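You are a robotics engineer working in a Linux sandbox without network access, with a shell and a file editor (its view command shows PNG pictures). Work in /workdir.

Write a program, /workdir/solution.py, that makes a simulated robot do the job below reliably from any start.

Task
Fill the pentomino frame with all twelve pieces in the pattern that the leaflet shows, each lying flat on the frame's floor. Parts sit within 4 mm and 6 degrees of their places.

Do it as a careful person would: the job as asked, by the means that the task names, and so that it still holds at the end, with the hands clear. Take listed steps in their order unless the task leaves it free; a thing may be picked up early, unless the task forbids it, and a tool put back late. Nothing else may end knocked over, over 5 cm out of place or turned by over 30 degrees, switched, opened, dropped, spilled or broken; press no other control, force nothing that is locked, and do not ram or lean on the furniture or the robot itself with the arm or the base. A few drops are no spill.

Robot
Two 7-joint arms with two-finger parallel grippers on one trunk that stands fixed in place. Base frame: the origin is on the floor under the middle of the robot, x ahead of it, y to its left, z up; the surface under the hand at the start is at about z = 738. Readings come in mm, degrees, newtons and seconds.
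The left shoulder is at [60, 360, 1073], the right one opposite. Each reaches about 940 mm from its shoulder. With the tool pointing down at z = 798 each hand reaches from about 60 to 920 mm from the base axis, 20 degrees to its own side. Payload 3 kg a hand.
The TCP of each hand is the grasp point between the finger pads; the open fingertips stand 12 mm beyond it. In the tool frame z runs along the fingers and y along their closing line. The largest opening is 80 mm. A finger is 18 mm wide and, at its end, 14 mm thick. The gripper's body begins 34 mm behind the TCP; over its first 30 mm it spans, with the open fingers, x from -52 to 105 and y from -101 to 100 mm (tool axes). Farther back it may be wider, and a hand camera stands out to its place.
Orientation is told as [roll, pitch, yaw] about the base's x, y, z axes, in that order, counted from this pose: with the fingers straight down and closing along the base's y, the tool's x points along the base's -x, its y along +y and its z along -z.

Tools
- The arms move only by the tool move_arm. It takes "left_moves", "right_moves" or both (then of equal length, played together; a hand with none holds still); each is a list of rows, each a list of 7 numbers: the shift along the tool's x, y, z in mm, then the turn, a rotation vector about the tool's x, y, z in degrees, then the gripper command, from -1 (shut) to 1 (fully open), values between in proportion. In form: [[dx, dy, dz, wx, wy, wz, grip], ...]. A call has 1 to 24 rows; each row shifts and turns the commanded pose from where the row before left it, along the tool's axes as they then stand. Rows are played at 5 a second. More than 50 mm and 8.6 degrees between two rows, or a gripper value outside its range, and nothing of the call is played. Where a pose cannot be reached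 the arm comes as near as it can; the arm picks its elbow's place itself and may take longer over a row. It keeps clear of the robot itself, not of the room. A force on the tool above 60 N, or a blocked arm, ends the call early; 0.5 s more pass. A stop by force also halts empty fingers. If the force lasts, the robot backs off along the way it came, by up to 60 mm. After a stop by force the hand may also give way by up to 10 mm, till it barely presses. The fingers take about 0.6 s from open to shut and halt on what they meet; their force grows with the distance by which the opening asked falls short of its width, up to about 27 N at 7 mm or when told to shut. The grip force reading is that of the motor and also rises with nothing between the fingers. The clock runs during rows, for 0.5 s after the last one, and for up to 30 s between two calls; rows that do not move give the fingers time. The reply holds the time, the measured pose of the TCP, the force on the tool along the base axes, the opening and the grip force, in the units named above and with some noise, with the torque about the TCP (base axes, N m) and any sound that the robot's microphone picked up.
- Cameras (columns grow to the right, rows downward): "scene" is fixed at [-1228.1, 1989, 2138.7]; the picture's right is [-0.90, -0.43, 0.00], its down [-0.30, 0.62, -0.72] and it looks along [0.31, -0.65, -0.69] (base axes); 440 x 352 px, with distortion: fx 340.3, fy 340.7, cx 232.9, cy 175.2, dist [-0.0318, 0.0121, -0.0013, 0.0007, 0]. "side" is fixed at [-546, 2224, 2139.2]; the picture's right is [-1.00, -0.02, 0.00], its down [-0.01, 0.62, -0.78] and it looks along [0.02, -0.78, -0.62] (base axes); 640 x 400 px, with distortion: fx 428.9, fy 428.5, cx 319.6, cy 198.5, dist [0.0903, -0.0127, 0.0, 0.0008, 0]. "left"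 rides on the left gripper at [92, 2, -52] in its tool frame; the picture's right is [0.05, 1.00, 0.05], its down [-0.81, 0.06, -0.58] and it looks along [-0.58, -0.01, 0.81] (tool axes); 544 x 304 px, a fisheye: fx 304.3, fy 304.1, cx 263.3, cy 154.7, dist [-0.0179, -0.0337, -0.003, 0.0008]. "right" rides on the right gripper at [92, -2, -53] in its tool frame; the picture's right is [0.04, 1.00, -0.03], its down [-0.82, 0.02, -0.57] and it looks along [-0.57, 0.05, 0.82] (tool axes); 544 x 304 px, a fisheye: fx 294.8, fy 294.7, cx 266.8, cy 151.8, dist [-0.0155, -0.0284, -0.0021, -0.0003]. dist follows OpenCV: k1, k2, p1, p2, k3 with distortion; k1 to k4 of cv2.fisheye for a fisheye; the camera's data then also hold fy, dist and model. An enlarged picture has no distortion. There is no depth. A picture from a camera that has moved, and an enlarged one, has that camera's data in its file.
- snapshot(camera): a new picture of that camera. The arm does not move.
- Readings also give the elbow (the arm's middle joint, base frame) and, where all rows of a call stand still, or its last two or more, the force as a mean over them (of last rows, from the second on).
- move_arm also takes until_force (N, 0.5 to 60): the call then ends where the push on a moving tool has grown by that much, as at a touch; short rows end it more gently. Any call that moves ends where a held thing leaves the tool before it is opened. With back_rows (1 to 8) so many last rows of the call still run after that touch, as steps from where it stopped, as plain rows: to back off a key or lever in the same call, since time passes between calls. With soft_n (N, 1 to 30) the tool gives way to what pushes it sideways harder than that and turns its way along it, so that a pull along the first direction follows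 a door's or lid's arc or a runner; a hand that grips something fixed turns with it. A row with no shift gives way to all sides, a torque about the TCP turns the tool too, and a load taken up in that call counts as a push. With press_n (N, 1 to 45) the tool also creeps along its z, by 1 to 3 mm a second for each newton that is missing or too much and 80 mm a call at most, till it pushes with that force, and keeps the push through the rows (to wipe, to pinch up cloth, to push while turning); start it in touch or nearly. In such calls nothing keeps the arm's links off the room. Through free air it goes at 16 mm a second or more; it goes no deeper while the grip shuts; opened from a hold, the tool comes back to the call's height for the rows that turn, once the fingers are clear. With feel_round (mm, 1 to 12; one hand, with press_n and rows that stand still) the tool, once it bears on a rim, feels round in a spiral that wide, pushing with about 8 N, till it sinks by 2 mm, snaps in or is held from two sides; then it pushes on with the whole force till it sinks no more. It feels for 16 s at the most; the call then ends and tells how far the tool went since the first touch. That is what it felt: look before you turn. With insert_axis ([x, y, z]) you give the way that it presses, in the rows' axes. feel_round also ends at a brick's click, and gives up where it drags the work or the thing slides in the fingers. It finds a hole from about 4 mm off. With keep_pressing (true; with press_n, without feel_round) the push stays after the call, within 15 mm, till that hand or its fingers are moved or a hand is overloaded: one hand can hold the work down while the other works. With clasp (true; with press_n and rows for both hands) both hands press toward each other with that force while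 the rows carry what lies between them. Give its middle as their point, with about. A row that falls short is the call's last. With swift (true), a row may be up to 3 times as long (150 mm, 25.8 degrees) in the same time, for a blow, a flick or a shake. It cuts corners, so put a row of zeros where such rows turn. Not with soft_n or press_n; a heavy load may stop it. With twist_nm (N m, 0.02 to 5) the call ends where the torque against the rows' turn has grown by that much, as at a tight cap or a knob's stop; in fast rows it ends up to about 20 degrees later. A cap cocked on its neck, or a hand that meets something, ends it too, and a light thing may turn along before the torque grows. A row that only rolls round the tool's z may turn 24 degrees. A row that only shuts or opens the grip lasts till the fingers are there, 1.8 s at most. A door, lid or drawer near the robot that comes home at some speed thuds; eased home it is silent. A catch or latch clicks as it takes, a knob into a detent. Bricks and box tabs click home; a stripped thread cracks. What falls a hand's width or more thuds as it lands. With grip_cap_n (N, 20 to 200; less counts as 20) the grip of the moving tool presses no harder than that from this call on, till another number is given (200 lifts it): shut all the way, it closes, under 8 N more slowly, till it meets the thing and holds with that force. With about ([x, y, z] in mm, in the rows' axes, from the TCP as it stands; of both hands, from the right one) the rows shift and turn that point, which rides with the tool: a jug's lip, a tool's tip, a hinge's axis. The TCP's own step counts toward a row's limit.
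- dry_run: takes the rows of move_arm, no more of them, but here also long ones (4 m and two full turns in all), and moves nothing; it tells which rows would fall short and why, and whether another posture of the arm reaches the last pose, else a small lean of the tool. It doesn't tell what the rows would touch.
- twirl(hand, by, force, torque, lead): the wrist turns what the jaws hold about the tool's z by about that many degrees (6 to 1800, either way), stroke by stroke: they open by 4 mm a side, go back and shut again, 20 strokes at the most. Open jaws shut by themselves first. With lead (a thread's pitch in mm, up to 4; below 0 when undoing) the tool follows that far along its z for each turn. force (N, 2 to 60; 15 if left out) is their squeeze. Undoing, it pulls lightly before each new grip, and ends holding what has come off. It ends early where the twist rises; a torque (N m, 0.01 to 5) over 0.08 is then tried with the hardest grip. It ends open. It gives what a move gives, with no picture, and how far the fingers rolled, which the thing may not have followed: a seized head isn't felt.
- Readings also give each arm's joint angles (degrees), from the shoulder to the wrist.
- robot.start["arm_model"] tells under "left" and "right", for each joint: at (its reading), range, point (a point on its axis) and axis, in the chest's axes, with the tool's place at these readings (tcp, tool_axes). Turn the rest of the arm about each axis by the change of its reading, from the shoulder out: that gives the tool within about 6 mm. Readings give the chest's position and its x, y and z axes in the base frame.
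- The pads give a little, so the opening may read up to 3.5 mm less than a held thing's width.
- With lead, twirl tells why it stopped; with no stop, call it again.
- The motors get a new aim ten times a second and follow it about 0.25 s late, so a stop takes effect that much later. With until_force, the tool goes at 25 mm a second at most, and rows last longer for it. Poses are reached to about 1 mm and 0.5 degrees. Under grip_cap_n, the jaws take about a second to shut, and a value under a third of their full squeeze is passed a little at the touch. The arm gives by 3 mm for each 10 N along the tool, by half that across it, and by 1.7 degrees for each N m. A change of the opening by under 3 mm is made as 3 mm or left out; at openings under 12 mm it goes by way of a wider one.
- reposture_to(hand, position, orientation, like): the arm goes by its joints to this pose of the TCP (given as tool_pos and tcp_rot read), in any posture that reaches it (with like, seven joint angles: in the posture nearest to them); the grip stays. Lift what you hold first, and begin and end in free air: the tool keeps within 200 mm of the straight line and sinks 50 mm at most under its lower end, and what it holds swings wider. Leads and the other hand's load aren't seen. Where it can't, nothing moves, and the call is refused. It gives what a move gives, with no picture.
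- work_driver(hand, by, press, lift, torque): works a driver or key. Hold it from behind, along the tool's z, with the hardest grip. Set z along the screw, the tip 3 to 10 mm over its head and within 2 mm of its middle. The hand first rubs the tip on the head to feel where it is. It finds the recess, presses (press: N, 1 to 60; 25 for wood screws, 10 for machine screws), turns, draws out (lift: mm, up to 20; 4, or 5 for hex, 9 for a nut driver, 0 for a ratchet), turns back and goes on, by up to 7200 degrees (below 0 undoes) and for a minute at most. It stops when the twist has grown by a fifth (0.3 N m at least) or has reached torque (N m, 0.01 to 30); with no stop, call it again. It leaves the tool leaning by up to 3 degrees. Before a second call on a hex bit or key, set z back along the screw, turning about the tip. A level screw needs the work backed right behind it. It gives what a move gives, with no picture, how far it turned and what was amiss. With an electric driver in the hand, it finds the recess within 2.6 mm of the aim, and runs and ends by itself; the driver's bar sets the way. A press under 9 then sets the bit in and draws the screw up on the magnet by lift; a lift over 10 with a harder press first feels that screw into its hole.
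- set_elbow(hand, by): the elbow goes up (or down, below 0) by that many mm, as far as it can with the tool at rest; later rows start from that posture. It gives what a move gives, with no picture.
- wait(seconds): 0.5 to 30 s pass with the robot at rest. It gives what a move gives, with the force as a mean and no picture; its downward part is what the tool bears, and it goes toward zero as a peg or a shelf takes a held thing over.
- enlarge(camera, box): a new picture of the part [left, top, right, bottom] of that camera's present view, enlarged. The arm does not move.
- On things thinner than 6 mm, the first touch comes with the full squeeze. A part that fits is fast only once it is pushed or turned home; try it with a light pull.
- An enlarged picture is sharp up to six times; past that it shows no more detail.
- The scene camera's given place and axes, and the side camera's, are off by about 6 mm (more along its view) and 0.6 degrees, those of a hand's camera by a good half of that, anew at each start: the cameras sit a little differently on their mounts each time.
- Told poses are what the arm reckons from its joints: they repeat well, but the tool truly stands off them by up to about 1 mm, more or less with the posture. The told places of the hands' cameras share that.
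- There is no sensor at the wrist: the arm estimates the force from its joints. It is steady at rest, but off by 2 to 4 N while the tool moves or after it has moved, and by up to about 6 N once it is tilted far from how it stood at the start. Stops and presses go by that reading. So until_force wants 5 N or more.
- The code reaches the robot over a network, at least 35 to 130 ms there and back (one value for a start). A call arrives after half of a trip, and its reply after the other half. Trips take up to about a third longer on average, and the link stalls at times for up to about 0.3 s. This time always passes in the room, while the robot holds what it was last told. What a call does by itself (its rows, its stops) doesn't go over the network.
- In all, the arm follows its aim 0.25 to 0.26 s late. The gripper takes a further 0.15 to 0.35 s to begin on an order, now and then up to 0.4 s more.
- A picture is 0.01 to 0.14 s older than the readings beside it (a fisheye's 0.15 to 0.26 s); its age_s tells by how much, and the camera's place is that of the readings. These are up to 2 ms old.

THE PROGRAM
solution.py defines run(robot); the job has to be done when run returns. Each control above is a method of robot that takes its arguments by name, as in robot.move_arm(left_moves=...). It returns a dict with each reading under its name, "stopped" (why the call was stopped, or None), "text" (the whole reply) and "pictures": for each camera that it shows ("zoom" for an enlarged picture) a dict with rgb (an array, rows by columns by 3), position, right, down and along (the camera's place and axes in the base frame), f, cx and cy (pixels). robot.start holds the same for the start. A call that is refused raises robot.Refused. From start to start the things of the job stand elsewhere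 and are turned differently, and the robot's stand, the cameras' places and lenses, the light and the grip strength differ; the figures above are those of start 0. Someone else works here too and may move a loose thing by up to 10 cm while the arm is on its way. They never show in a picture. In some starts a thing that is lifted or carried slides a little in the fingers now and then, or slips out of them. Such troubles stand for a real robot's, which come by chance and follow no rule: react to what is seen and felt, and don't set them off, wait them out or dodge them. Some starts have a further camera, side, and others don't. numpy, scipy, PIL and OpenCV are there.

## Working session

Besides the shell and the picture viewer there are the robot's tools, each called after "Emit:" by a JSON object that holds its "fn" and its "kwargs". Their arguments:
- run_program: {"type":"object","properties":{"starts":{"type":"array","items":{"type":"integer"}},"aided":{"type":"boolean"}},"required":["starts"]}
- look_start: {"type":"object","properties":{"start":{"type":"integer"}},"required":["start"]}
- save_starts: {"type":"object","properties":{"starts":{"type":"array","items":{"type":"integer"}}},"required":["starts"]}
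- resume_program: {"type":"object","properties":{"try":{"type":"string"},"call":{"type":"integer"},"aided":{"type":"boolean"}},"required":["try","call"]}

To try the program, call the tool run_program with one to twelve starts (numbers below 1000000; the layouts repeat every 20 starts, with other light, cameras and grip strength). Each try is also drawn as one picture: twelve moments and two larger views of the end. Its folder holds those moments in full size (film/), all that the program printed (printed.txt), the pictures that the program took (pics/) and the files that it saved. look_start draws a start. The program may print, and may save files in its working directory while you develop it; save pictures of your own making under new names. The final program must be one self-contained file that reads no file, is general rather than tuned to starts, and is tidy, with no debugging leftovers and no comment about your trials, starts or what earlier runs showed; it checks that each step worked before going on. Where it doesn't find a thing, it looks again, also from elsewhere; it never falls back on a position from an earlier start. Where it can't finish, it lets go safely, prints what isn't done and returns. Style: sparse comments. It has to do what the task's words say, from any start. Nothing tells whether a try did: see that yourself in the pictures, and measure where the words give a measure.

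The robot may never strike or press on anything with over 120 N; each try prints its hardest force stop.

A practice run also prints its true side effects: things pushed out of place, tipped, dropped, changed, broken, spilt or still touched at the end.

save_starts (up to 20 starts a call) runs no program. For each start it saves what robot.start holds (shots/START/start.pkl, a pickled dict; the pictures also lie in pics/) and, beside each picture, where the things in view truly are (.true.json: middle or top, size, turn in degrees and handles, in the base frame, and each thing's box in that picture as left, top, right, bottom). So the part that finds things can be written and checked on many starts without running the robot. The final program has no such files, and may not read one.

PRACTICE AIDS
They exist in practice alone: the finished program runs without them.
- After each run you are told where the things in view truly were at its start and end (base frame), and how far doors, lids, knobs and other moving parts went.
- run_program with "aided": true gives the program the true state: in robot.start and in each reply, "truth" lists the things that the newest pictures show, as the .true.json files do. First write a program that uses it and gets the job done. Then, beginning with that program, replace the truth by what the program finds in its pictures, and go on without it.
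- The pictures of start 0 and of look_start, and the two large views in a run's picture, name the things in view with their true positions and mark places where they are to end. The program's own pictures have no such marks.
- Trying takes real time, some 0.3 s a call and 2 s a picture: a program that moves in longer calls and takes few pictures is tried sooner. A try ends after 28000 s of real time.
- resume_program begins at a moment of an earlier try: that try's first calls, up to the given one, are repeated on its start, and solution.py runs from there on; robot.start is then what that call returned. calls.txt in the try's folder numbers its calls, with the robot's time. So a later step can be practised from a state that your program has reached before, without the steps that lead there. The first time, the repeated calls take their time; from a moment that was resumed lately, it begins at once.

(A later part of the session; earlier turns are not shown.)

```bash
cd /workdir && cat src/a_geom.py src/b_model.py src/c_vision.py
```

```text
"""Fills the pentomino frame in the pattern and order that the leaflet shows."""
import itertools

import cv2
import numpy as np
from scipy.ndimage import gaussian_filter1d
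from scipy.optimize import least_squares, linear_sum_assignment, linprog
from scipy.spatial.transform import Rotation

UP = np.array([0.0, 0.0, 1.0])
FINGERS_DOWN = np.diag([-1.0, 1.0, -1.0])


# Poses are 4 x 4 matrices in mm; angles are in degrees.

def pose(rotation=None, position=(0, 0, 0)):
    result = np.eye(4)
    if rotation is not None:
        result[:3, :3] = rotation
    result[:3, 3] = position
    return result


def inverse(t):
    return pose(t[:3, :3].T, -t[:3, :3].T @ t[:3, 3])


def apply(t, points):
    return np.asarray(points, float) @ t[:3, :3].T + t[:3, 3]


def turn(vector):
    return Rotation.from_rotvec(vector, degrees=True).as_matrix()


def turn_of(rotation):
    return Rotation.from_matrix(rotation[:3, :3]).as_rotvec(degrees=True)


def yawed(angle):
    return turn([0, 0, angle])


def yaw_of(t):
    return np.degrees(np.arctan2(t[1, 0], t[0, 0]))


def angle_between(a, b):
    return np.degrees(np.arccos(np.clip(unit(a) @ unit(b), -1, 1)))


def wrapped(angle):
    return (angle + 180) % 360 - 180


def unit(v):
    return v / (np.linalg.norm(v, axis=-1, keepdims=True) + 1e-12)


def shifted(t, by):
    return pose(t[:3, :3], t[:3, 3] + by)


def tool_rotation(yaw, pitch=0.0):
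    return yawed(yaw) @ turn([0, pitch, 0]) @ FINGERS_DOWN


# Proportions of the puzzle, in cells. The size of a cell is measured by the cameras.
COLUMNS, ROWS = 10, 6
GAP = 0.03
PLAY = 0.03
WALL = 0.6
WALL_TOP = 1.1
FLOOR = 0.6
BEVEL = 0.048
BOARD_HALF = np.array([21.0, 8.5])
BOARD_MIDDLE = np.array([0.0, 3.73])
BOARD_HEIGHT = 0.7

SHAPES = {
    "F": ".## ##. .#.", "I": "#####", "L": "#### #...", "N": ".### ##..",
    "P": "### ##.", "T": "### .#. .#.", "U": "#.# ###", "V": "### ..# ..#",
    "W": ".## ##. #..", "X": ".#. ### .#.", "Y": "#### .#..", "Z": "##. .#. .##",
}
SIDES = ((1, 0), (0, 1), (-1, 0), (0, -1))
CUBE_TURNS = np.rint(Rotation.create_group("O").as_matrix())


def rays_blocked(points, eye, boxes):
    """Tells for each point whether one of the boxes lies between it and the eye."""
    way = eye - points
    rate = 1.0 / np.where(np.abs(way) < 1e-9, 1e-9, way)
    blocked = np.zeros(rate.shape[:-1], bool)
    for low, high in boxes:
        a, b = (low - points) * rate, (high - points) * rate
        enter, leave = np.minimum(a, b).max(-1), np.maximum(a, b).min(-1)
        blocked |= (enter < leave) & (leave > 0) & (enter < 1)
    return blocked


def box_distance(points, boxes):
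    """Signed distance from each point to the nearest box."""
    beyond = np.maximum(boxes[:, 0] - points[..., None, :], points[..., None, :] - boxes[:, 1])
    outside = np.linalg.norm(np.maximum(beyond, 0), axis=-1)
    return (outside + np.minimum(beyond.max(-1), 0)).min(-1)


def box_points(low, high, spacing):
    axes = [np.linspace(a, b, int(np.ceil((b - a) / spacing)) + 1) for a, b in zip(low, high)]
    return np.array(list(itertools.product(*axes)))


def finger_boxes(width):
    """What the gripper hides from its own camera, in tool axes."""
    half = width / 2
    boxes = [[[-36, -110, -120], [36, 110, -38]]]
    for low, high in (([-10, half - 1, -12], [10, half + 15.5, 13]),
                      ([-12, half + 1, -24], [12, half + 28, -4]),
                      ([-15, half + 8, -60], [15, half + 60, -14])):
        boxes += [[low, high], [[low[0], -high[1], low[2]], [high[0], -low[1], high[2]]]]
    return np.array(boxes, float)


class Body:
    """A rigid thing: solid boxes, and points along its edges with the normals of both faces."""

    def __init__(self, boxes, points, first, second, bevel, trust):
        self.boxes = np.array(boxes, float)
        self.points, self.first, self.second = points, first, second
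        self.bevel, self.trust = bevel, trust
        self.corners = np.vstack([box_points(low, high, 1e6) for low, high in self.boxes])

    def edges_seen(self, eye):
        """Where the rounded edges appear from the eye, which are in sight, and their faces' slant."""
        sight = unit(eye - self.points)
        a, b = (sight * self.first).sum(-1), (sight * self.second).sum(-1)
        both = self.first + self.second
        grazing = np.abs(b)[..., None] * self.first + np.abs(a)[..., None] * self.second
        outward = unit(np.where((a * b < 0)[..., None], grazing, both + self.second))
        points = self.points + self.bevel * (outward - both)
        seen = (np.maximum(a, b) > 0.02) & ~rays_blocked(self.points + 0.2 * both, eye, self.boxes)
        return points, seen, a, b


def sampled(edges, spacing):
    rows = []
    for start, end, first, second, trust in edges:
        start, end = np.array(start, float), np.array(end, float)
        count = max(1, round(np.linalg.norm(end - start) / spacing))
        for share in (np.arange(count) + 0.5) / count:
            rows.append([*(start + share * (end - start)), *first, *second, trust])
    rows = np.array(rows, float)
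    return rows[:, :3], rows[:, 3:6], rows[:, 6:9], rows[:, 9]


def piece_body(cells, size, per_cell=6):
    """The body of a piece, with its origin at its centre of mass."""
    middle = np.mean(cells, axis=0)
    half, up = size * (1 - GAP) / 2, UP * size / 2
    boxes, edges = [], []
    for x, y in cells:
        centre = np.array([x - middle[0], y - middle[1], 0]) * size
        reach = [size / 2 if (x + dx, y + dy) in cells else half for dx, dy in SIDES]
        boxes.append([centre - [reach[2], reach[3], size / 2], centre + [reach[0], reach[1], size / 2]])
        for dx, dy in SIDES:
            if (x + dx, y + dy) in cells:
                continue
            out, along = np.array([dx, dy, 0]), np.array([-dy, dx, 0])
            start, end = centre + (out - along) * half, centre + (out + along) * half
            edges += [(start + up, end + up, UP, out, 1), (start - up, end - up, -UP, out, 1)]
            if (x - dy, y + dx) not in cells:
                edges.append((end - up, end + up, out, along, 1))
    points, first, second, trust = sampled(edges, size / per_cell)
    return Body(boxes, points, first, second, BEVEL * size, trust)


def frame_body(size):
    """The frame, with its origin under its middle, x along the columns and y along the rows."""
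    inner = (np.array([COLUMNS / 2, ROWS / 2, 0]) + [PLAY, PLAY, 0]) * size
    outer = inner + np.array([WALL, WALL, 0]) * size
    top, floor = UP * WALL_TOP * size, UP * FLOOR * size
    boxes, edges = [[-outer, outer + floor]], []
    for dx, dy in SIDES:
        out, along = np.array([dx, dy, 0]), np.array([-dy, dx, 0])
        ends = np.array([out * inner - along * outer, (out + along) * outer + top])
        boxes.append([ends.min(0), ends.max(0)])
        edges += [((out - along) * outer + top, (out + along) * outer + top, UP, out, 1),
                  ((out - along) * inner + top, (out + along) * inner + top, UP, -out, 1),
                  ((out - along) * inner + floor, (out + along) * inner + floor, UP, -out, 0.1)]
    points, first, second, trust = sampled(edges, size / 5)
    return Body(boxes, points, first, second, 0.0, trust)


def camera_pose(picture):
    u, _, v = np.linalg.svd(np.array([picture["right"], picture["down"], picture["along"]]).T)
    return pose(u @ v, picture["position"])


class View:
    """An enlarged, hence undistorted, picture from a hand's camera."""

    def __init__(self, picture, tool, width, correction):
        self.rgb = np.asarray(picture["rgb"], np.float32)[..., :3]
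        self.focal = picture["f"]
        self.centre = np.array([picture["cx"], picture["cy"]]) - 0.25
        self.told = camera_pose(picture)
        self.camera = self.told @ correction
        self.tool = tool
        self.fingers = finger_boxes(width)
        self.carried = []
        self.board = None

    @property
    def eye(self):
        return self.camera[:3, 3]

    def project(self, points):
        local = apply(inverse(self.camera), points)
        return self.focal * local[..., :2] / np.maximum(local[..., 2:], 1.0) + self.centre

    def rays(self, pixels):
        flat = (np.asarray(pixels) - self.centre) / self.focal
        return np.concatenate([flat, np.ones_like(flat[..., :1])], -1) @ self.camera[:3, :3].T

    def pixels_per_mm(self, point):
        return self.focal / max(apply(inverse(self.camera), point)[2], 20.0)

    def colours(self, pixels):
        grid = np.clip(pixels, -1e4, 1e4).astype(np.float32).reshape(len(pixels), -1, 2)
        found = cv2.remap(self.rgb, grid, None, cv2.INTER_LINEAR, borderMode=cv2.BORDER_REPLICATE)
        return found.reshape(*pixels.shape[:-1], 3)

    def shows(self, points, others=()):
        pixels = self.project(points)
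        inside = ((pixels > 3) & (pixels < np.array(self.rgb.shape[1::-1]) - 4)).all(-1)
        for place, boxes in ((self.tool, self.fingers), *self.carried, *others):
            back = inverse(place)
            inside &= ~rays_blocked(apply(back, points), apply(back, self.eye), boxes)
        return inside


def tones(rgb):
    """Log brightness and two log colour ratios, weighted so that hue counts more than shade."""
    r, g, b = np.moveaxis(np.log(np.asarray(rgb, np.float32) + 14), -1, 0)
    return np.stack([(r + g + b) / 3, 1.3 * (r - g), 0.65 * (r + g) - 1.3 * b], -1)


def edge_marks(view, body, place, reach, others):
    """Searches the picture across each visible edge point; gives the three best steps of each."""
    points, seen, a, b = body.edges_seen(apply(inverse(place), view.eye))
    below = body.points + 0.1 * body.second - 2.5 * body.first * (a * b > 0)[:, None]
    seen &= view.shows(apply(place, points), others) & view.shows(apply(place, below), others)
    if seen.sum() < 4:
        return None
    slant = np.minimum(a, b)[seen]
    points, world = points[seen], apply(place, points[seen])
    pixels = view.project(world)
    along = unit(view.project(world + np.cross(body.first, body.second)[seen] @ place[:3, :3].T) - pixels)
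    across = along[:, ::-1] * [1, -1]
    span = max(2.0, reach * view.pixels_per_mm(world.mean(0)))
    steps = np.arange(-np.ceil(span) - 2, np.ceil(span) + 2.1, 0.5)
    grid = (pixels[:, None, None] + steps[:, None, None] * across[:, None, None]
            + np.linspace(-2, 2, 5)[:, None] * along[:, None, None])
    profile = view.colours(grid).mean(2)
    slope = 2 * gaussian_filter1d(profile, 1.4, axis=1, order=1)
    slope -= 0.5 * slope.mean(-1, keepdims=True)
    steep = np.linalg.norm(slope, axis=-1)
    left, middle, right = steep[:, :-2], steep[:, 1:-1], steep[:, 2:]
    contrast = middle / (profile[:, 1:-1].mean(-1) + 25)
    peak = (middle > left) & (middle >= right) & (np.abs(steps[1:-1]) <= span)
    offset = steps[1:-1] + 0.25 * (left - right) / np.minimum(left - 2 * middle + right, -1e-6)
    strength = peak * contrast ** 2 / (contrast ** 2 + 0.015 ** 2)
    strength *= np.minimum(1, 1.6 * contrast / ((contrast * peak).max(1, keepdims=True) + 1e-9))
    best = np.argsort(-strength, axis=1)[:, :3]
    return {
        "view": view, "points": points, "across": across,
        "lines": (pixels * across).sum(1)[:, None] + np.take_along_axis(offset * peak, best, 1),
        "strength": np.take_along_axis(strength, best, 1),
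        "trust": body.trust[seen] * np.where(slant < -0.02, 1.0, 0.25), "span": span,
    }


class Fit:
    def __init__(self, place, support=0.0, count=0):
        self.place, self.support, self.count = place, support, count


def fit_edges(views, body, guess, reaches, freedom=(20, 20, 20, 30, 30, 30), others=()):
    """Moves a body until its edges lie on those of the pictures.

    freedom is the expected error of the guess along and about the body's axes.
    """
    place, stiffness = guess, 1.0 / np.square(freedom, dtype=float)
    for reach in reaches:
        marks = [m for m in (edge_marks(v, body, place, reach, others) for v in views) if m]
        if not marks:
            return Fit(guess)
        for narrowing in (0.7, 0.5, 0.35, 0.25):
            moved = inverse(guess) @ place
            normal, pull = np.diag(stiffness), -stiffness * np.r_[moved[:3, 3], turn_of(moved)]
            supported = total = 0.0
            for m in marks:
                view = m["view"]
                to_camera = inverse(view.camera) @ place
                local = apply(to_camera, m["points"])
                depth = np.maximum(local[:, 2:], 10.0)
                flat = (local[:, :2] / depth * m["across"]).sum(1)
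                misses = m["lines"] - (view.focal * flat + m["across"] @ view.centre)[:, None]
                weights = m["strength"] / (1 + (misses / max(1.0, narrowing * m["span"])) ** 2) ** 2
                choice = weights.argmax(1)[:, None]
                miss, weight, strength = (np.take_along_axis(x, choice, 1)[:, 0]
                                          for x in (misses, weights, m["strength"]))
                by_shift = (view.focal / depth * np.c_[m["across"], -flat]) @ to_camera[:3, :3]
                slopes = np.c_[by_shift, np.radians(np.cross(m["points"], by_shift))]
                weighted = slopes.T * weight * m["trust"] / max(1.0, 0.25 * m["span"]) ** 2
                normal += weighted @ slopes
                pull += weighted @ miss
                tolerance = 0.8 + 0.25 * view.focal / depth[:, 0]
                supported += (m["trust"] * strength * (np.abs(miss) < tolerance)).sum()
                total += m["trust"].sum()
            step = np.linalg.solve(normal, pull)
            place = place @ pose(turn(step[3:]), step[:3])
    return Fit(place, supported / total, total)
```

```bash
cd /workdir && cat src/d_find.py src/e_leaflet.py src/f_pieces.py
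```

```text
class Chart:
    """A picture redrawn on a plane, with one map of edge strength for each direction."""

    DIRECTIONS = 12

    def __init__(self, view, plane, half, step, others=()):
        self.view, self.plane, self.step = view, plane, step
        self.half = np.ceil(np.asarray(half) / step).astype(int)
        xs, ys = (np.arange(-n, n + 1) * step for n in self.half)
        self.world = apply(plane, np.stack(np.meshgrid(xs, ys, [0.0]), -1)[:, :, 0])
        self.valid = view.shows(self.world, others)
        self.rgb = np.mean([view.colours(view.project(self.world + plane[:3, :2] @ nudge * step / 3))
                            for nudge in np.array(SIDES)], axis=0)
        self.tones = tones(self.rgb)
        gx, gy = (cv2.Scharr(self.tones, cv2.CV_32F, *d, scale=1 / 32) for d in ((1, 0), (0, 1)))
        xx, yy, xy = (gx * gx).sum(-1), (gy * gy).sum(-1), (gx * gy).sum(-1)
        strength = (xx + yy) / (xx + yy + 0.06 ** 2)
        facing = np.arctan2(2 * xy, xx - yy) / 2
        self.maps = []
        for k in range(self.DIRECTIONS):
            aligned = strength * np.sin(facing - k * np.pi / self.DIRECTIONS) ** 8
            aligned = np.where(self.valid, aligned, 0.3).astype(np.float32)
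            self.maps.append(cv2.GaussianBlur(aligned, (0, 0), 0.7))

    def marks(self, points, directions, weights):
        """Template entries (map, column, row, weight) for edge points given in the plane's axes."""
        kinds = np.rint(np.arctan2(directions[:, 1], directions[:, 0]) / np.pi * self.DIRECTIONS)
        return self.spots(points, kinds.astype(int) % self.DIRECTIONS, weights)

    def spots(self, points, kinds, weights):
        columns, rows = np.rint(points[:, :2] / self.step).astype(int).T.tolist()
        kinds, weights = (np.broadcast_to(x, len(points)).tolist() for x in (kinds, weights))
        return list(zip(kinds, columns, rows, weights))

    def match(self, templates, extra=(), within=None):
        """The best score, its place and the template's number, for each template; best first."""
        margin = max(max(abs(m[1]), abs(m[2])) for template in templates for m in template)
        maps = [np.pad(m, margin) for m in (*self.maps, *extra)]
        left, top = (0, 0) if within is None else np.maximum(self.half - round(within / self.step), 0)
        height, width = self.valid.shape[0] - 2 * top, self.valid.shape[1] - 2 * left
        found = []
        for number, template in enumerate(templates):
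            score = np.zeros((height, width), np.float32)
            for kind, column, row, weight in template:
                x, y = margin + left + column, margin + top + row
                cv2.scaleAdd(maps[kind][y:y + height, x:x + width], weight, score, score)
            _, best, _, (x, y) = cv2.minMaxLoc(score)
            found.append((best, self.world[top + y, left + x], number))
        return sorted(found, key=lambda item: -item[0])


def find_frame(view, table, size):
    """The frame as one picture shows it, supposing cells of the given size."""
    body = frame_body(size)
    top = table + (BOARD_HEIGHT + WALL_TOP) * size
    ray = view.rays(np.array(view.rgb.shape[1::-1]) * [0.5, 0.4])
    chart = Chart(view, pose(None, view.eye + ray * (top - view.eye[2]) / ray[2]), (220, 320), 3.0)
    rim = np.flatnonzero(body.trust == 1)[::4]
    points, directions = body.points[rim], np.cross(body.first, body.second)[rim]
    choices = list(itertools.product(np.arange(-120, -59, 2.0), np.arange(0.92, 1.09, 0.02)))
    templates = [chart.marks(scale * points @ yawed(yaw).T, directions @ yawed(yaw).T, 1 / len(rim))
                 for yaw, scale in choices]
    _, point, number = chart.match(templates)[0]
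    yaw, scale = choices[number]
    guess = pose(yawed(yaw), view.eye + (point - view.eye) / scale - UP * WALL_TOP * size)
    return fit_frame(view, body, guess)


def fit_frame(view, body, guess):
    """Fits from several starts, since a wall's outer edge can be mistaken for its inner one."""
    best = Fit(guess)
    for nudge in 7 * np.vstack([np.zeros(3), np.eye(3), -np.eye(3)]):
        fit = fit_edges([view], body, shifted(guess, nudge), (8, 5, 3, 2, 1), (20, 20, 20, 0.2, 0.2, 5))
        best = max(best, fit, key=lambda f: f.support)
        if best.support > 0.94:
            break
    return fit_edges([view], body, best.place, (1.5, 1, 1))


def calibrate(sightings, touches, size):
    """Finds each camera's mounting error, the frame's pose and the cell size.

    A sighting is (hand, the camera's told pose, the frame's pose in the camera for that size).
    A touch is a height at which the fingertips met the frame's floor.
    """
    hands = sorted({hand for hand, _, _ in sightings})
    first = sightings[0][1] @ sightings[0][2]

    def unpack(x):
        errors = {hand: pose(turn(e[3:]), e[:3]) for hand, e in zip(hands, x[5:].reshape(-1, 6))}
        return errors, pose(yawed(x[3]), x[:3]), size * x[4]

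    def misses(x):
        errors, frame, _ = unpack(x)
        result = [(x[5:].reshape(-1, 6) / [4, 4, 4, 0.6, 0.6, 0.6]).ravel(), [(x[4] - 1) / 0.03],
                  (np.array(touches) - x[2] - FLOOR * size * x[4]) / 0.15]
        for hand, told, seen in sightings:
            off = inverse(frame) @ told @ errors[hand] @ pose(seen[:3, :3], seen[:3, 3] * x[4])
            result += [off[:3, 3] / 0.4, turn_of(off) / 0.1]
        return np.concatenate(result)

    start = np.r_[first[:3, 3], yaw_of(first), 1.0, np.zeros(6 * len(hands))]
    return unpack(least_squares(misses, start, loss="soft_l1", f_scale=2.0, x_scale="jac").x)


# The leaflet leans behind the board. Its panels run in rows of five: the empty frame,
# one step for each piece, the finished puzzle, and last the plan from above.
LEAFLET_SLOPE = 62.5
LEAFLET_SET_BACK = 22.0
PANEL = np.array([80.0, 85.0])
PLAN_WIDTH = 72.5
PLAN_IN_CELLS = np.array([COLUMNS, ROWS]) + 2 * (WALL + PLAY)


def plan_body():
    half = np.r_[PLAN_IN_CELLS / PLAN_IN_CELLS[0] * PLAN_WIDTH / 2, 0]
    sides = [(np.array([dx, dy, 0]), np.array([-dy, dx, 0])) for dx, dy in SIDES]
    edges = [((out - along) * half, (out + along) * half, UP, out, 1) for out, along in sides]
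    points, first, second, trust = sampled(edges, 3.0)
    return Body([[-half - UP, half]], points, first, second, 0.0, trust)


def against_paper(chart):
    """The chart's colours as shares of the white of the paper nearby."""
    reach = round(70 / chart.step)
    white = cv2.dilate(cv2.blur(chart.rgb * chart.valid[..., None], (3, 3)), np.ones((reach, reach)))
    return chart.rgb / np.maximum(cv2.blur(white, (reach // 2, reach // 2)), 20)


def find_plan(view, sheet):
    """The pose of the plan from above: a dark, upright rectangle with paper all round it."""
    chart = Chart(view, sheet @ pose(None, (0, 130, 0)), (360, 150), 1.5)
    paper = np.clip(3 * against_paper(chart).min(-1) - 1.4, 0, 1).astype(np.float32)
    body = plan_body()
    weight, kind = 0.5 / len(body.points), Chart.DIRECTIONS
    choices = list(itertools.product((-3, 0, 3), np.arange(0.9, 1.11, 0.025)))
    templates = []
    for tilt, scale in choices:
        points = scale * body.points @ yawed(tilt).T
        templates.append(chart.marks(points, np.cross(body.first, body.second), weight)
                         + chart.spots(points + 2 * body.second, kind, weight)
                         + chart.spots(points - 2 * body.second, kind, -weight))
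    score, point, number = chart.match(templates, [paper])[0]
    tilt, scale = choices[number]
    if score < 0.6:
        return None
    return pose(sheet[:3, :3] @ yawed(tilt), view.eye + (point - view.eye) / scale)


def placements():
    for name, drawing in SHAPES.items():
        cells = np.array([(x, y) for y, row in enumerate(drawing.split())
                          for x, mark in enumerate(row) if mark == "#"])
        forms = set()
        for order, sx, sy in itertools.product((1, -1), repeat=3):
            form = cells[:, ::order] * (sx, sy)
            forms.add(tuple(sorted(map(tuple, (form - form.min(0)).tolist()))))
        for form in sorted(forms):
            width, height = np.max(form, axis=0)
            for dx, dy in itertools.product(range(COLUMNS - width), range(ROWS - height)):
                yield name, [(x + dx, y + dy) for x, y in form]


def read_pattern(view, plan):
    """The cells of each piece: the tiling whose pieces are most even in colour. None if unclear."""
    fit = fit_edges([view], plan_body(), plan, (2.5, 1.5, 1, 0.5), (3, 3, 10, 5, 5, 3))
    grid = np.stack(np.meshgrid(np.arange(COLUMNS), np.arange(ROWS), [0], indexing="ij"), -1)
    spots = grid - [(COLUMNS - 1) / 2, (ROWS - 1) / 2, 0] + box_points([-0.2, -0.2, 0], [0.2, 0.2, 0], 0.1)
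    pixels = view.project(apply(fit.place, spots * PLAN_WIDTH / PLAN_IN_CELLS[0]))
    shades = np.median(tones(view.colours(pixels)), axis=2)
    options = list(placements())
    covers = np.zeros((COLUMNS * ROWS + len(SHAPES), len(options)))
    strays = np.zeros((len(options), 5))
    for number, (name, cells) in enumerate(options):
        xs, ys = np.array(cells).T
        covers[xs * ROWS + ys, number] = covers[COLUMNS * ROWS + list(SHAPES).index(name), number] = 1
        strays[number] = np.linalg.norm(shades[xs, ys] - np.median(shades[xs, ys], axis=0), axis=1)
    tiling = linprog(np.minimum(strays, 0.3).sum(1), A_eq=covers, b_eq=np.ones(len(covers)),
                     bounds=(0, 1), integrality=np.ones(len(options)), options={"time_limit": 20})
    if tiling.x is None or (strays[tiling.x > 0.5] > 0.2).sum() > 3:
        return None
    return dict(options[number] for number in np.flatnonzero(tiling.x > 0.5))


def read_steps(view, plan, pattern):
    """The pieces in the order of the steps, each with its printed tone.

    A step shows its new piece in full colour and the earlier ones pale.
    """
    middle = np.r_[PANEL * [-2, 1], 0]
    chart = Chart(view, plan @ pose(None, middle), PANEL * [2.5, 1.5], 1.0)
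    shades = tones(200 * against_paper(chart))

    def patch(point, half):
        x, y = np.rint((point - middle[:2]) / chart.step).astype(int) + chart.half
        return np.s_[max(y - half, 0):y + half + 1, max(x - half, 0):x + half + 1]

    names, printed = list(pattern), []
    for name in names:
        points = (np.array(pattern[name]) - [(COLUMNS - 1) / 2, (ROWS - 1) / 2]) * PLAN_WIDTH / PLAN_IN_CELLS[0]
        printed.append(np.median([shades[patch(point, 1)] for point in points], axis=(0, 1, 2)))
    likeness = np.exp(-np.sum((shades[:, :, None] - np.array(printed)) ** 2, -1) / (2 * 0.2 ** 2))
    likeness = cv2.blur(likeness.astype(np.float32), (3, 7))
    scores = [likeness[patch(PANEL * [k % 5 - 4, 2 - k // 5] + [0, 2], 28)].max((0, 1))
              for k in range(1, len(names) + 1)]
    _, order = linear_sum_assignment(np.array(scores), maximize=True)
    return {names[k]: printed[k] for k in order}


# A piece's tone against the grey board is about its printed tone less this.
PRINT_TO_BOARD = np.array([4.5, 0.08, 0.12])
SURE, LIKELY = 0.8, 0.62


class Piece:
    def __init__(self, name, cells, printed, size):
        self.name, self.cells, self.size = name, cells, size
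        self.tone = printed - PRINT_TO_BOARD
        self.body = piece_body(cells, size)
        self.sketch = piece_body(cells, size, 3)
        middle = np.mean(cells, axis=0)
        self.centres = np.c_[(cells - middle) * size, np.zeros(len(cells))]
        self.home = pose(None, np.r_[middle - [(COLUMNS - 1) / 2, (ROWS - 1) / 2], FLOOR + 0.5] * size)
        self.symmetries = [pose(r) for r in CUBE_TURNS
                           if (box_distance(self.centres @ r.T, self.body.boxes) < -0.45 * size).all()]
        self.place = None
        self.seat = None

    def faces(self):
        """One rotation for each distinct side that can be up, the proper side first."""
        found = []
        for vector in ([0, 0, 0], [180, 0, 0], [90, 0, 0], [-90, 0, 0], [0, 90, 0], [0, -90, 0]):
            up = turn(vector)[2]
            if not any(np.allclose(r[2] @ s[:3, :3], up) for r in found for s in self.symmetries):
                found.append(turn(vector))
        return found

    def nearest_twin(self, place, rotation):
        """Of the poses that look the same as place, the one turned most like rotation."""
        return max((place @ s for s in self.symmetries), key=lambda t: np.trace(rotation.T @ t[:3, :3]))

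    def top_spots(self, rotation):
        """Points on the cube faces that look upward."""
        axis = np.abs(rotation[2]).argmax()
        spread = np.roll(box_points([0.51, -0.28, -0.28], [0.51, 0.28, 0.28], 1), axis, axis=1)
        spots = self.centres[:, None] + spread * np.sign(rotation[2, axis]) * self.size
        return spots.reshape(-1, 3)

    def likeness(self, shades, board):
        off = (shades - board - self.tone) / np.array([0.45, 0.3, 0.36]) / (0.75 + 0.4 * np.linalg.norm(self.tone[1:]))
        return np.exp(-0.5 * (off ** 2).sum(-1)).astype(np.float32)

    def template(self, chart, rotation, eye):
        """How the piece looks on a level chart through its top; eye is relative to the piece."""
        def charted(points):
            points = points @ rotation.T
            return eye + (points - eye) * (self.size / 2 - eye[2]) / (points[:, 2:] - eye[2])

        body, own_eye = self.sketch, rotation.T @ eye
        points, seen, a, b = body.edges_seen(own_eye)
        weights = np.where(a * b < 0, 1.0, 0.4)[seen]
        flat = charted(points[seen])
        along = charted((points + np.cross(body.first, body.second))[seen]) - flat
        inside, outside = self.top_spots(rotation), (points + 4 * (body.first + body.second))[seen][::2]
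        inside, outside = (p[~rays_blocked(own_eye + (p - own_eye) * depth, own_eye, body.boxes)]
                           for p, depth in ((inside, 1), (outside, 2)))
        return (chart.marks(flat, along, weights / weights.sum())
                + chart.spots(charted(inside), Chart.DIRECTIONS, 0.6 / max(len(inside), 1))
                + chart.spots(charted(outside), Chart.DIRECTIONS, -0.35 / max(len(outside), 1)))


def fit_piece(views, piece, guess, reaches, freedom=(20, 20, 20, 30, 30, 30), others=()):
    """Fits a piece's edges, and marks the fit down unless its top is of the piece's one colour."""
    fit = fit_edges(views, piece.body, guess, reaches, freedom, others)
    spots = apply(fit.place, piece.top_spots(fit.place[:3, :3]))
    patch = box_points([-1.5, -1.5, 0], [1.5, 1.5, 0], 1)
    shades = np.vstack([tones(view.colours(view.project(spots[:, None] + patch)).mean(1))
                        [view.shows(spots, [(fit.place, piece.body.boxes), *others])] for view in views])
    if len(shades) < 3 or fit.count < 8:
        return Fit(fit.place)
    usual = np.median(shades, axis=0)
    strays = np.linalg.norm((shades - usual) * [0.7, 1, 1], axis=1) > 0.2 + 0.12 * np.linalg.norm(usual[1:])
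    fit.support *= (1 - strays.mean()) * min(1.0, 0.4 + 4 * piece.likeness(usual, views[0].board))
    return fit


def distinct(found, apart, limit):
    kept = []
    for item in found:
        if all(np.linalg.norm(item[1] - other[1]) > apart for other in kept):
            kept.append(item)
    return kept[:limit]


def spot_piece(chart, piece, faces):
    """Likely places on a chart, as (score, point, pose), from the piece's outline seen from above."""
    rotations = [yawed(yaw) @ face for face in faces for yaw in np.arange(0, 360, 7.5)]
    templates = [piece.template(chart, r, 1e4 * UP) for r in rotations]
    colour = np.where(chart.valid, piece.likeness(chart.tones, chart.view.board), np.float32(0.15))
    return [(score, point, pose(rotations[number], point - UP * piece.size / 2))
            for score, point, number in distinct(chart.match(templates, [colour]), 40, 2)]


def pose_near(view, piece, point, faces, others=()):
    """The best fit of a piece that lies near a point, level or leaning."""
    chart = Chart(view, pose(None, point), (80, 80), 2.0, others)
    middle = point - UP * piece.size / 2
    leans = [np.eye(3)] + [turn(yawed(way) @ [lean, 0, 0]) for lean, step in ((17, 60), (33, 40))
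                           for way in range(0, 360, step)]
    colour = np.where(chart.valid, piece.likeness(chart.tones, view.board), np.float32(0.15))

    def ranked(rotations):
        found = chart.match([piece.template(chart, r, view.eye - middle) for r in rotations], [colour], 28)
        return [pose(rotations[number], spot - UP * piece.size / 2) for _, spot, number in found]

    level = ranked([yawed(yaw) @ face for face in faces for yaw in range(0, 360, 8)])
    guesses = ranked([lean @ guess[:3, :3] for guess in level[:10 + 4 * len(faces)] for lean in leans])
    fits = [fit_piece([view], piece, guess, (4, 3, 2, 1.2, 0.8), others=others) for guess in guesses[:6]]
    return max(fits, key=lambda fit: fit.support)


def find_piece(charts, piece, any_side=False, others=()):
    """The best fit of a piece anywhere on the charts, and the view that gave it."""
    faces = piece.faces() if any_side else piece.faces()[:1]
    spots = [(*spot, chart.view) for chart in charts for spot in spot_piece(chart, piece, faces)]
    spots.sort(key=lambda spot: -spot[0])
    best = (Fit(None), None)
    for _, point, guess, view in spots[:3]:
        fit = fit_piece([view], piece, guess, (4, 3, 2, 1.2, 0.8), others=others)
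        if fit.support < SURE + 0.05:
            fit = max(fit, pose_near(view, piece, point, faces, others), key=lambda f: f.support)
        best = max(best, (fit, view), key=lambda found: found[0].support)
        if fit.support > SURE:
            break
    return best


def board_tone(view, frame, size):
    """The tone of the grey board in a picture, which tells the light and the camera's cast."""
    points = box_points(np.r_[BOARD_MIDDLE - BOARD_HALF + 1, 0], np.r_[BOARD_MIDDLE + BOARD_HALF - 1, 0], 0.7)
    points = apply(frame, size * points[(np.abs(points[:, :2]) > PLAN_IN_CELLS / 2 + 1).any(1)])
    points = points[view.shows(points)]
    if len(points) < 25:
        return None
    return np.median(tones(view.colours(view.project(points))), axis=0)
```

```bash
cd /workdir && cat src/g_arm.py src/h_grasp.py src/z_dev.py build.py
```

```text
FINGERTIP = 12.0
FULL_OPENING = 80.0


class Setback(Exception):
    """A step did not work; the piece is looked for and tried again."""


def finger_points(width):
    half = width / 2
    one = np.vstack([box_points([-9, half, -4], [9, half + 14, FINGERTIP], 8),
                     box_points([-10, half + 4, -20], [10, half + 28, -20], 12),
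                     box_points([-12, half + 14, -32], [12, half + 44, -32], 15)])
    return np.vstack([one, one * [1, -1, 1]])


# The gripper's body, its camera and the wrist, in tool axes.
HAND_POINTS = np.vstack([box_points([-45, -101, -34], [45, 101, -34], 19),
                         box_points([-52, -103, -95], [52, 103, -55], 55),
                         box_points([66, -24, -34], [106, 24, -34], 16),
                         box_points([120, -24, -90], [120, 24, -55], 18),
                         box_points([-55, -55, -270], [55, 55, -130], 70)])


def hand_points(width):
    return np.vstack([finger_points(width), HAND_POINTS])


def lean_and_yaw(tool):
    """Splits the tool's rotation into a lean off the vertical and a yaw."""
    back = -tool[:3, 2]
    lean = unit(np.cross(UP, back)) * angle_between(UP, back)
    return lean, yaw_of(turn(-lean) @ tool[:3, :3] @ FINGERS_DOWN)


def lean_of(tool):
    return angle_between(UP, -tool[:3, 2])


class Arm:
    def __init__(self, robot, hand):
        self.robot, self.hand = robot, hand
        self.side = 1 if hand == "left" else -1
        self.read(robot.start)
        self.aim = self.tool
        self.opening = FULL_OPENING
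        self.lens = robot.start["pictures"][hand]
        self.mount = inverse(self.tool) @ camera_pose(self.lens)
        self.correction = np.eye(4)
        self.board = None
        model = robot.start["arm_model"][hand]
        joints = np.array(model["point"])
        self.shoulder = joints[0] + robot.start["chest position"]
        self.stretch = np.linalg.norm(joints[3] - joints[0]) + np.linalg.norm(joints[5] - joints[3])
        wrist = np.array(model["tool_axes"]) @ (joints[5] - model["tcp"])
        self.wrist_back, self.wrist_aside = abs(wrist[2]), np.hypot(wrist[0], wrist[1])
        self.roll_middle = self.side * np.mean(model["range"][6])
        self.roll_half = np.ptp(model["range"][6]) / 2

    def read(self, reply):
        rotation = Rotation.from_euler("xyz", reply[self.hand + "_tcp_rot"], degrees=True).as_matrix()
        self.tool = pose(rotation @ FINGERS_DOWN, reply[self.hand + "_tool_pos"])
        self.width = reply[self.hand + "_width"]

    def easy_yaw(self, position):
        """The yaw at which the last joint stands in the middle of its range."""
        way = position - self.shoulder
        return np.degrees(np.arctan2(way[1], way[0])) + self.roll_middle

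    def spare(self, tool):
        """How much stretch (mm) and roll (degrees) the arm has left at a pose."""
        way = tool[:3, 3] - self.wrist_back * tool[:3, 2] - self.shoulder
        along = way @ tool[:3, 2]
        distance = np.hypot(along, np.sqrt(max(way @ way - along ** 2, 0)) - self.wrist_aside)
        roll = wrapped(lean_and_yaw(tool)[1] - self.easy_yaw(tool[:3, 3]))
        return self.stretch - distance, self.roll_half - abs(roll)

    def reaches(self, tool, margin=8):
        stretch, roll = self.spare(tool)
        return stretch > margin and roll > 14

    def way(self, start, goal, step):
        """Poses from start to goal that roll the wrist the way its range allows."""
        ends = []
        for tool in (start, goal):
            (lean, yaw), easy = lean_and_yaw(tool), self.easy_yaw(tool[:3, 3])
            ends.append(np.r_[tool[:3, 3], lean, easy + wrapped(yaw - easy)])
        change = ends[1] - ends[0]
        if abs(change[6]) > 340:
            change[6] = wrapped(change[6])
        count = int(max(np.linalg.norm(change[:3]) / step, np.linalg.norm(change[3:]) / 7.5)) + 1
        while True:
            states = ends[0] + np.linspace(0, 1, count + 1)[:, None] * change
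            poses = [pose(turn(s[3:6]) @ tool_rotation(s[6]), s[:3]) for s in states]
            if all(np.linalg.norm(turn_of(inverse(a) @ b)) < 8.4 for a, b in zip(poses, poses[1:])):
                return poses[1:]
            count += 1

    def move(self, *goals, step=45.0, rest=0, **options):
        """Goes through the goals and then rests some rows. Returns why it stopped early, if so."""
        poses = [self.aim]
        for goal in goals:
            poses += self.way(poses[-1], goal, step)
        poses += [poses[-1]] * rest
        grip = 2 * self.opening / FULL_OPENING - 1
        changes = [inverse(a) @ b for a, b in zip(poses, poses[1:])]
        rows = [np.round([*c[:3, 3], *turn_of(c), grip], 4).tolist() for c in changes]
        for first in range(0, len(rows), 24):
            reply = self.robot.move_arm(**{self.hand + "_moves": rows[first:first + 24]}, **options)
            self.read(reply)
            if reply["stopped"]:
                self.aim = self.tool
                return reply["stopped"]
        off = inverse(poses[-1]) @ self.tool
        if np.linalg.norm(off[:3, 3]) > 3 or np.linalg.norm(turn_of(off)) > 2:
            self.aim = self.tool
            return "the arm fell short of its pose"
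        # The commanded pose is not reported, so the estimate of it follows the readings slowly.
        self.aim = poses[-1] @ pose(turn(0.15 * turn_of(off)), 0.15 * off[:3, 3])
        return None

    def go(self, *goals, **options):
        stopped = self.move(*goals, **options)
        if stopped:
            raise Setback(stopped)

    def set_fingers(self, opening):
        opening = float(np.clip(opening, 0, FULL_OPENING))
        self.opening = opening
        for _ in range(3):
            before = self.width
            self.move(rest=1)
            if abs(self.width - opening) < 1.5 or abs(self.width - before) < 0.3:
                break

    def facing(self, point, distance, yaw, pitch, above_middle):
        """The tool's pose at which its camera sees a point so many degrees above the picture's middle."""
        rotation = tool_rotation(yaw, pitch)
        seen = apply(self.mount, turn([above_middle, 0, 0]) @ UP * distance)
        return pose(rotation, point - rotation @ seen)

    def view(self, points=None):
        """An enlarged picture of the given points, or of the middle of the camera's field."""
        lens = self.lens
        height, width = np.shape(lens["rgb"])[:2]
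        low, high = np.array([0.13 * width, 0]), np.array([0.87 * width, height])
        if points is not None:
            local = apply(inverse(self.tool @ self.mount @ self.correction), points)
            local[:, 2] = np.maximum(local[:, 2], 1.0)
            matrix = np.array([[lens["f"], 0, lens["cx"]], [0, lens["f"], lens["cy"]], [0, 0, 1.0]])
            pixels = cv2.fisheye.distortPoints((local[:, :2] / local[:, 2:])[None], matrix,
                                               np.array(lens["dist"], float))[0]
            first = np.clip(pixels.min(0) - 8, low, high - 70)
            low, high = first, np.clip(pixels.max(0) + 8, first + 70, high)
        reply = self.robot.enlarge(camera=self.hand, box=[int(v) for v in (*low, *high)])
        picture = reply["pictures"]["zoom"]
        return View(picture, camera_pose(picture) @ inverse(self.mount), self.width, self.correction)


# Only the top of a piece is pinched, so that the fingers stay above its neighbours in the frame.
PINCH_DEPTH = 6.0
FIRM_DEPTH = 11.0


class Grasp:
    def __init__(self, on_piece, width, off_centre):
        self.on_piece, self.width, self.off_centre = on_piece, width, off_centre


def grasps_of(piece, place, depth, swings=(0,)):
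    """Tool poses, in the piece's axes, at which both pads bear on opposite faces of its top layer."""
    size = piece.size
    found = []
    for axes in CUBE_TURNS:
        if (place[:3, :3] @ axes)[2, 2] > -0.6:
            continue
        cells = piece.centres @ axes
        top = cells[cells[:, 2] < cells[:, 2].min() + 1]
        lanes = np.unique(np.round(top[:, 0], 3))
        for x in (lanes[:, None] + [-2.5, 0, 2.5, size / 2]).ravel():
            near = top[np.abs(top[:, 0] - x) < size / 2 + 11]
            ends = near[:, 1].min(), near[:, 1].max()
            covered = np.clip(size / 2 + 9 - np.abs(near[:, 0] - x), 0, 18)
            bearing = min(covered[np.abs(near[:, 1] - end) < 1].sum() for end in ends)
            width = ends[1] - ends[0] + size * (1 - GAP)
            if bearing < 15 or width > FULL_OPENING - 12:
                continue
            pivot = pose(axes) @ pose(None, [x, np.mean(ends), top[0, 2] - size / 2 + depth - 6])
            for swing in swings:
                tool = pivot @ pose(turn([0, swing, 0])) @ pose(None, [0, 0, 6 - FINGERTIP])
                fingers = apply(tool, np.vstack([finger_points(width + 4), hand_points(width + 16)]))
                if box_distance(fingers, piece.body.boxes).min() > 1.2:
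                    found.append(Grasp(tool, width, np.hypot(x, np.mean(ends))))
    return found


def clearance(points, solids, enough=12.0):
    """The least distance from the points to any of the solids, given as (pose, boxes)."""
    least = enough
    for place, boxes in solids:
        local = apply(inverse(place), points)
        near = ((local > boxes[:, 0].min(0) - enough) & (local < boxes[:, 1].max(0) + enough)).all(1)
        if near.any():
            least = min(least, box_distance(local[near], boxes).min())
    return least


def side_gaps(piece, seat, solids):
    """The gaps round a piece that lies at seat, at half the height of the frame's wall."""
    rim = piece.body.points[piece.body.first[:, 2] > 0.5].reshape(-1, 6, 3)
    rim = np.vstack([1.07 * rim[:, 0] - 0.07 * rim[:, -1], 1.07 * rim[:, -1] - 0.07 * rim[:, 0]])
    points = apply(seat, rim * [1, 1, -0.5])
    return np.min([box_distance(apply(inverse(place), points), boxes) for place, boxes in solids], axis=0)


def roomiest(piece, solids, pull):
    """The pose near the piece's home that keeps farthest from the solids; pull draws it home."""
    def seat(x):
        return piece.home @ pose(yawed(x[2]), [x[0], x[1], 0])

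    def crowding(x):
        return np.r_[np.exp(-np.maximum(side_gaps(piece, seat(x), solids), -3) / 0.4), pull * x * [1, 1, 3]]

    return seat(least_squares(crowding, np.full(3, 0.01), diff_step=1e-3).x)


def levelled(place, height):
    return pose(yawed(yaw_of(place)), [place[0, 3], place[1, 3], height])



import pickle, time, builtins, traceback
_COL = dict(L='brown', N='orange', U='blue', X='yellow', F='pink', T='teal', Z='green', P='beige', V='purple', W='red', I='black', Y='cream')
_S = dict(n=0, log=None, truth={}, t=0)
def _fmt(x):
    if isinstance(x, np.ndarray): return '[' + ' '.join('%.2f' % v for v in x.ravel()) + ']'
    if isinstance(x, (float, np.floating)): return '%.2f' % x
    return str(x)
def trace(*a, quiet=False):
    if not quiet: builtins.print(_S['n'], *map(_fmt, a), file=_S['log'], flush=True)
def print(*a):
    trace('!!', *a); builtins.print(*[str(x)[:110] for x in a])
def offset(t): return np.r_[t[:3, 3], turn_of(t)]
def told(job, pc, X):
    if X is None: return None
    c = np.array(pc.cells, float); off = np.r_[(c.min(0) + c.max(0)) / 2 - c.mean(0), 0] * pc.size
    return '(%.0f %.0f %.0f) yaw %.0f tilt %.0f' % (*apply(X, off), yaw_of(X), angle_between(X[:3, 2], UP))
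class _Rec:
    def __init__(s, robot):
        s.r = robot; s.start = robot.start; s.Refused = robot.Refused; s.calls = []
    def __getattr__(s, name):
        def f(**k):
            _S['n'] += 1
            r = getattr(s.r, name)(**k); s.calls.append((name, k, r))
            _S['t'] = r.get('t', _S['t'])
            odd = [l for l in r['text'].split('\n') if not l.startswith(('left_', 'right_', 'chest', 't:')) and 'joints allow' not in l and 'times; it has' not in l]
            if odd: trace('   >', ' | '.join(odd)[:170])
            return r
        return f
_run = run
def run(robot):
    _S['log'] = open('log.txt', 'w'); rec = _Rec(robot); t = time.time(); c = time.process_time()
    try:
        globals().get('_test', _run)(rec)
    except Exception:
        trace('CRASH', traceback.format_exc()); raise
    finally:
        trace('end: real', time.time() - t, 'cpu', time.process_time() - c, 'sim', _S['t'])
        pickle.dump((robot.start, rec.calls), open('rec.pkl', 'wb'))
import glob,sys,re
final='final' in sys.argv
s=''.join(open(f).read() for f in sorted(glob.glob('/workdir/src/[a-y]_*.py')))
if final: s=''.join(l for l in s.splitlines(True) if '#DEV' not in l)
else:
    s+=open('/workdir/src/z_dev.py').read()
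    for a in sys.argv[1:]: s+='\n'+open(a).read()
open('/workdir/solution.py','w').write(s); compile(s,'s','exec')
```

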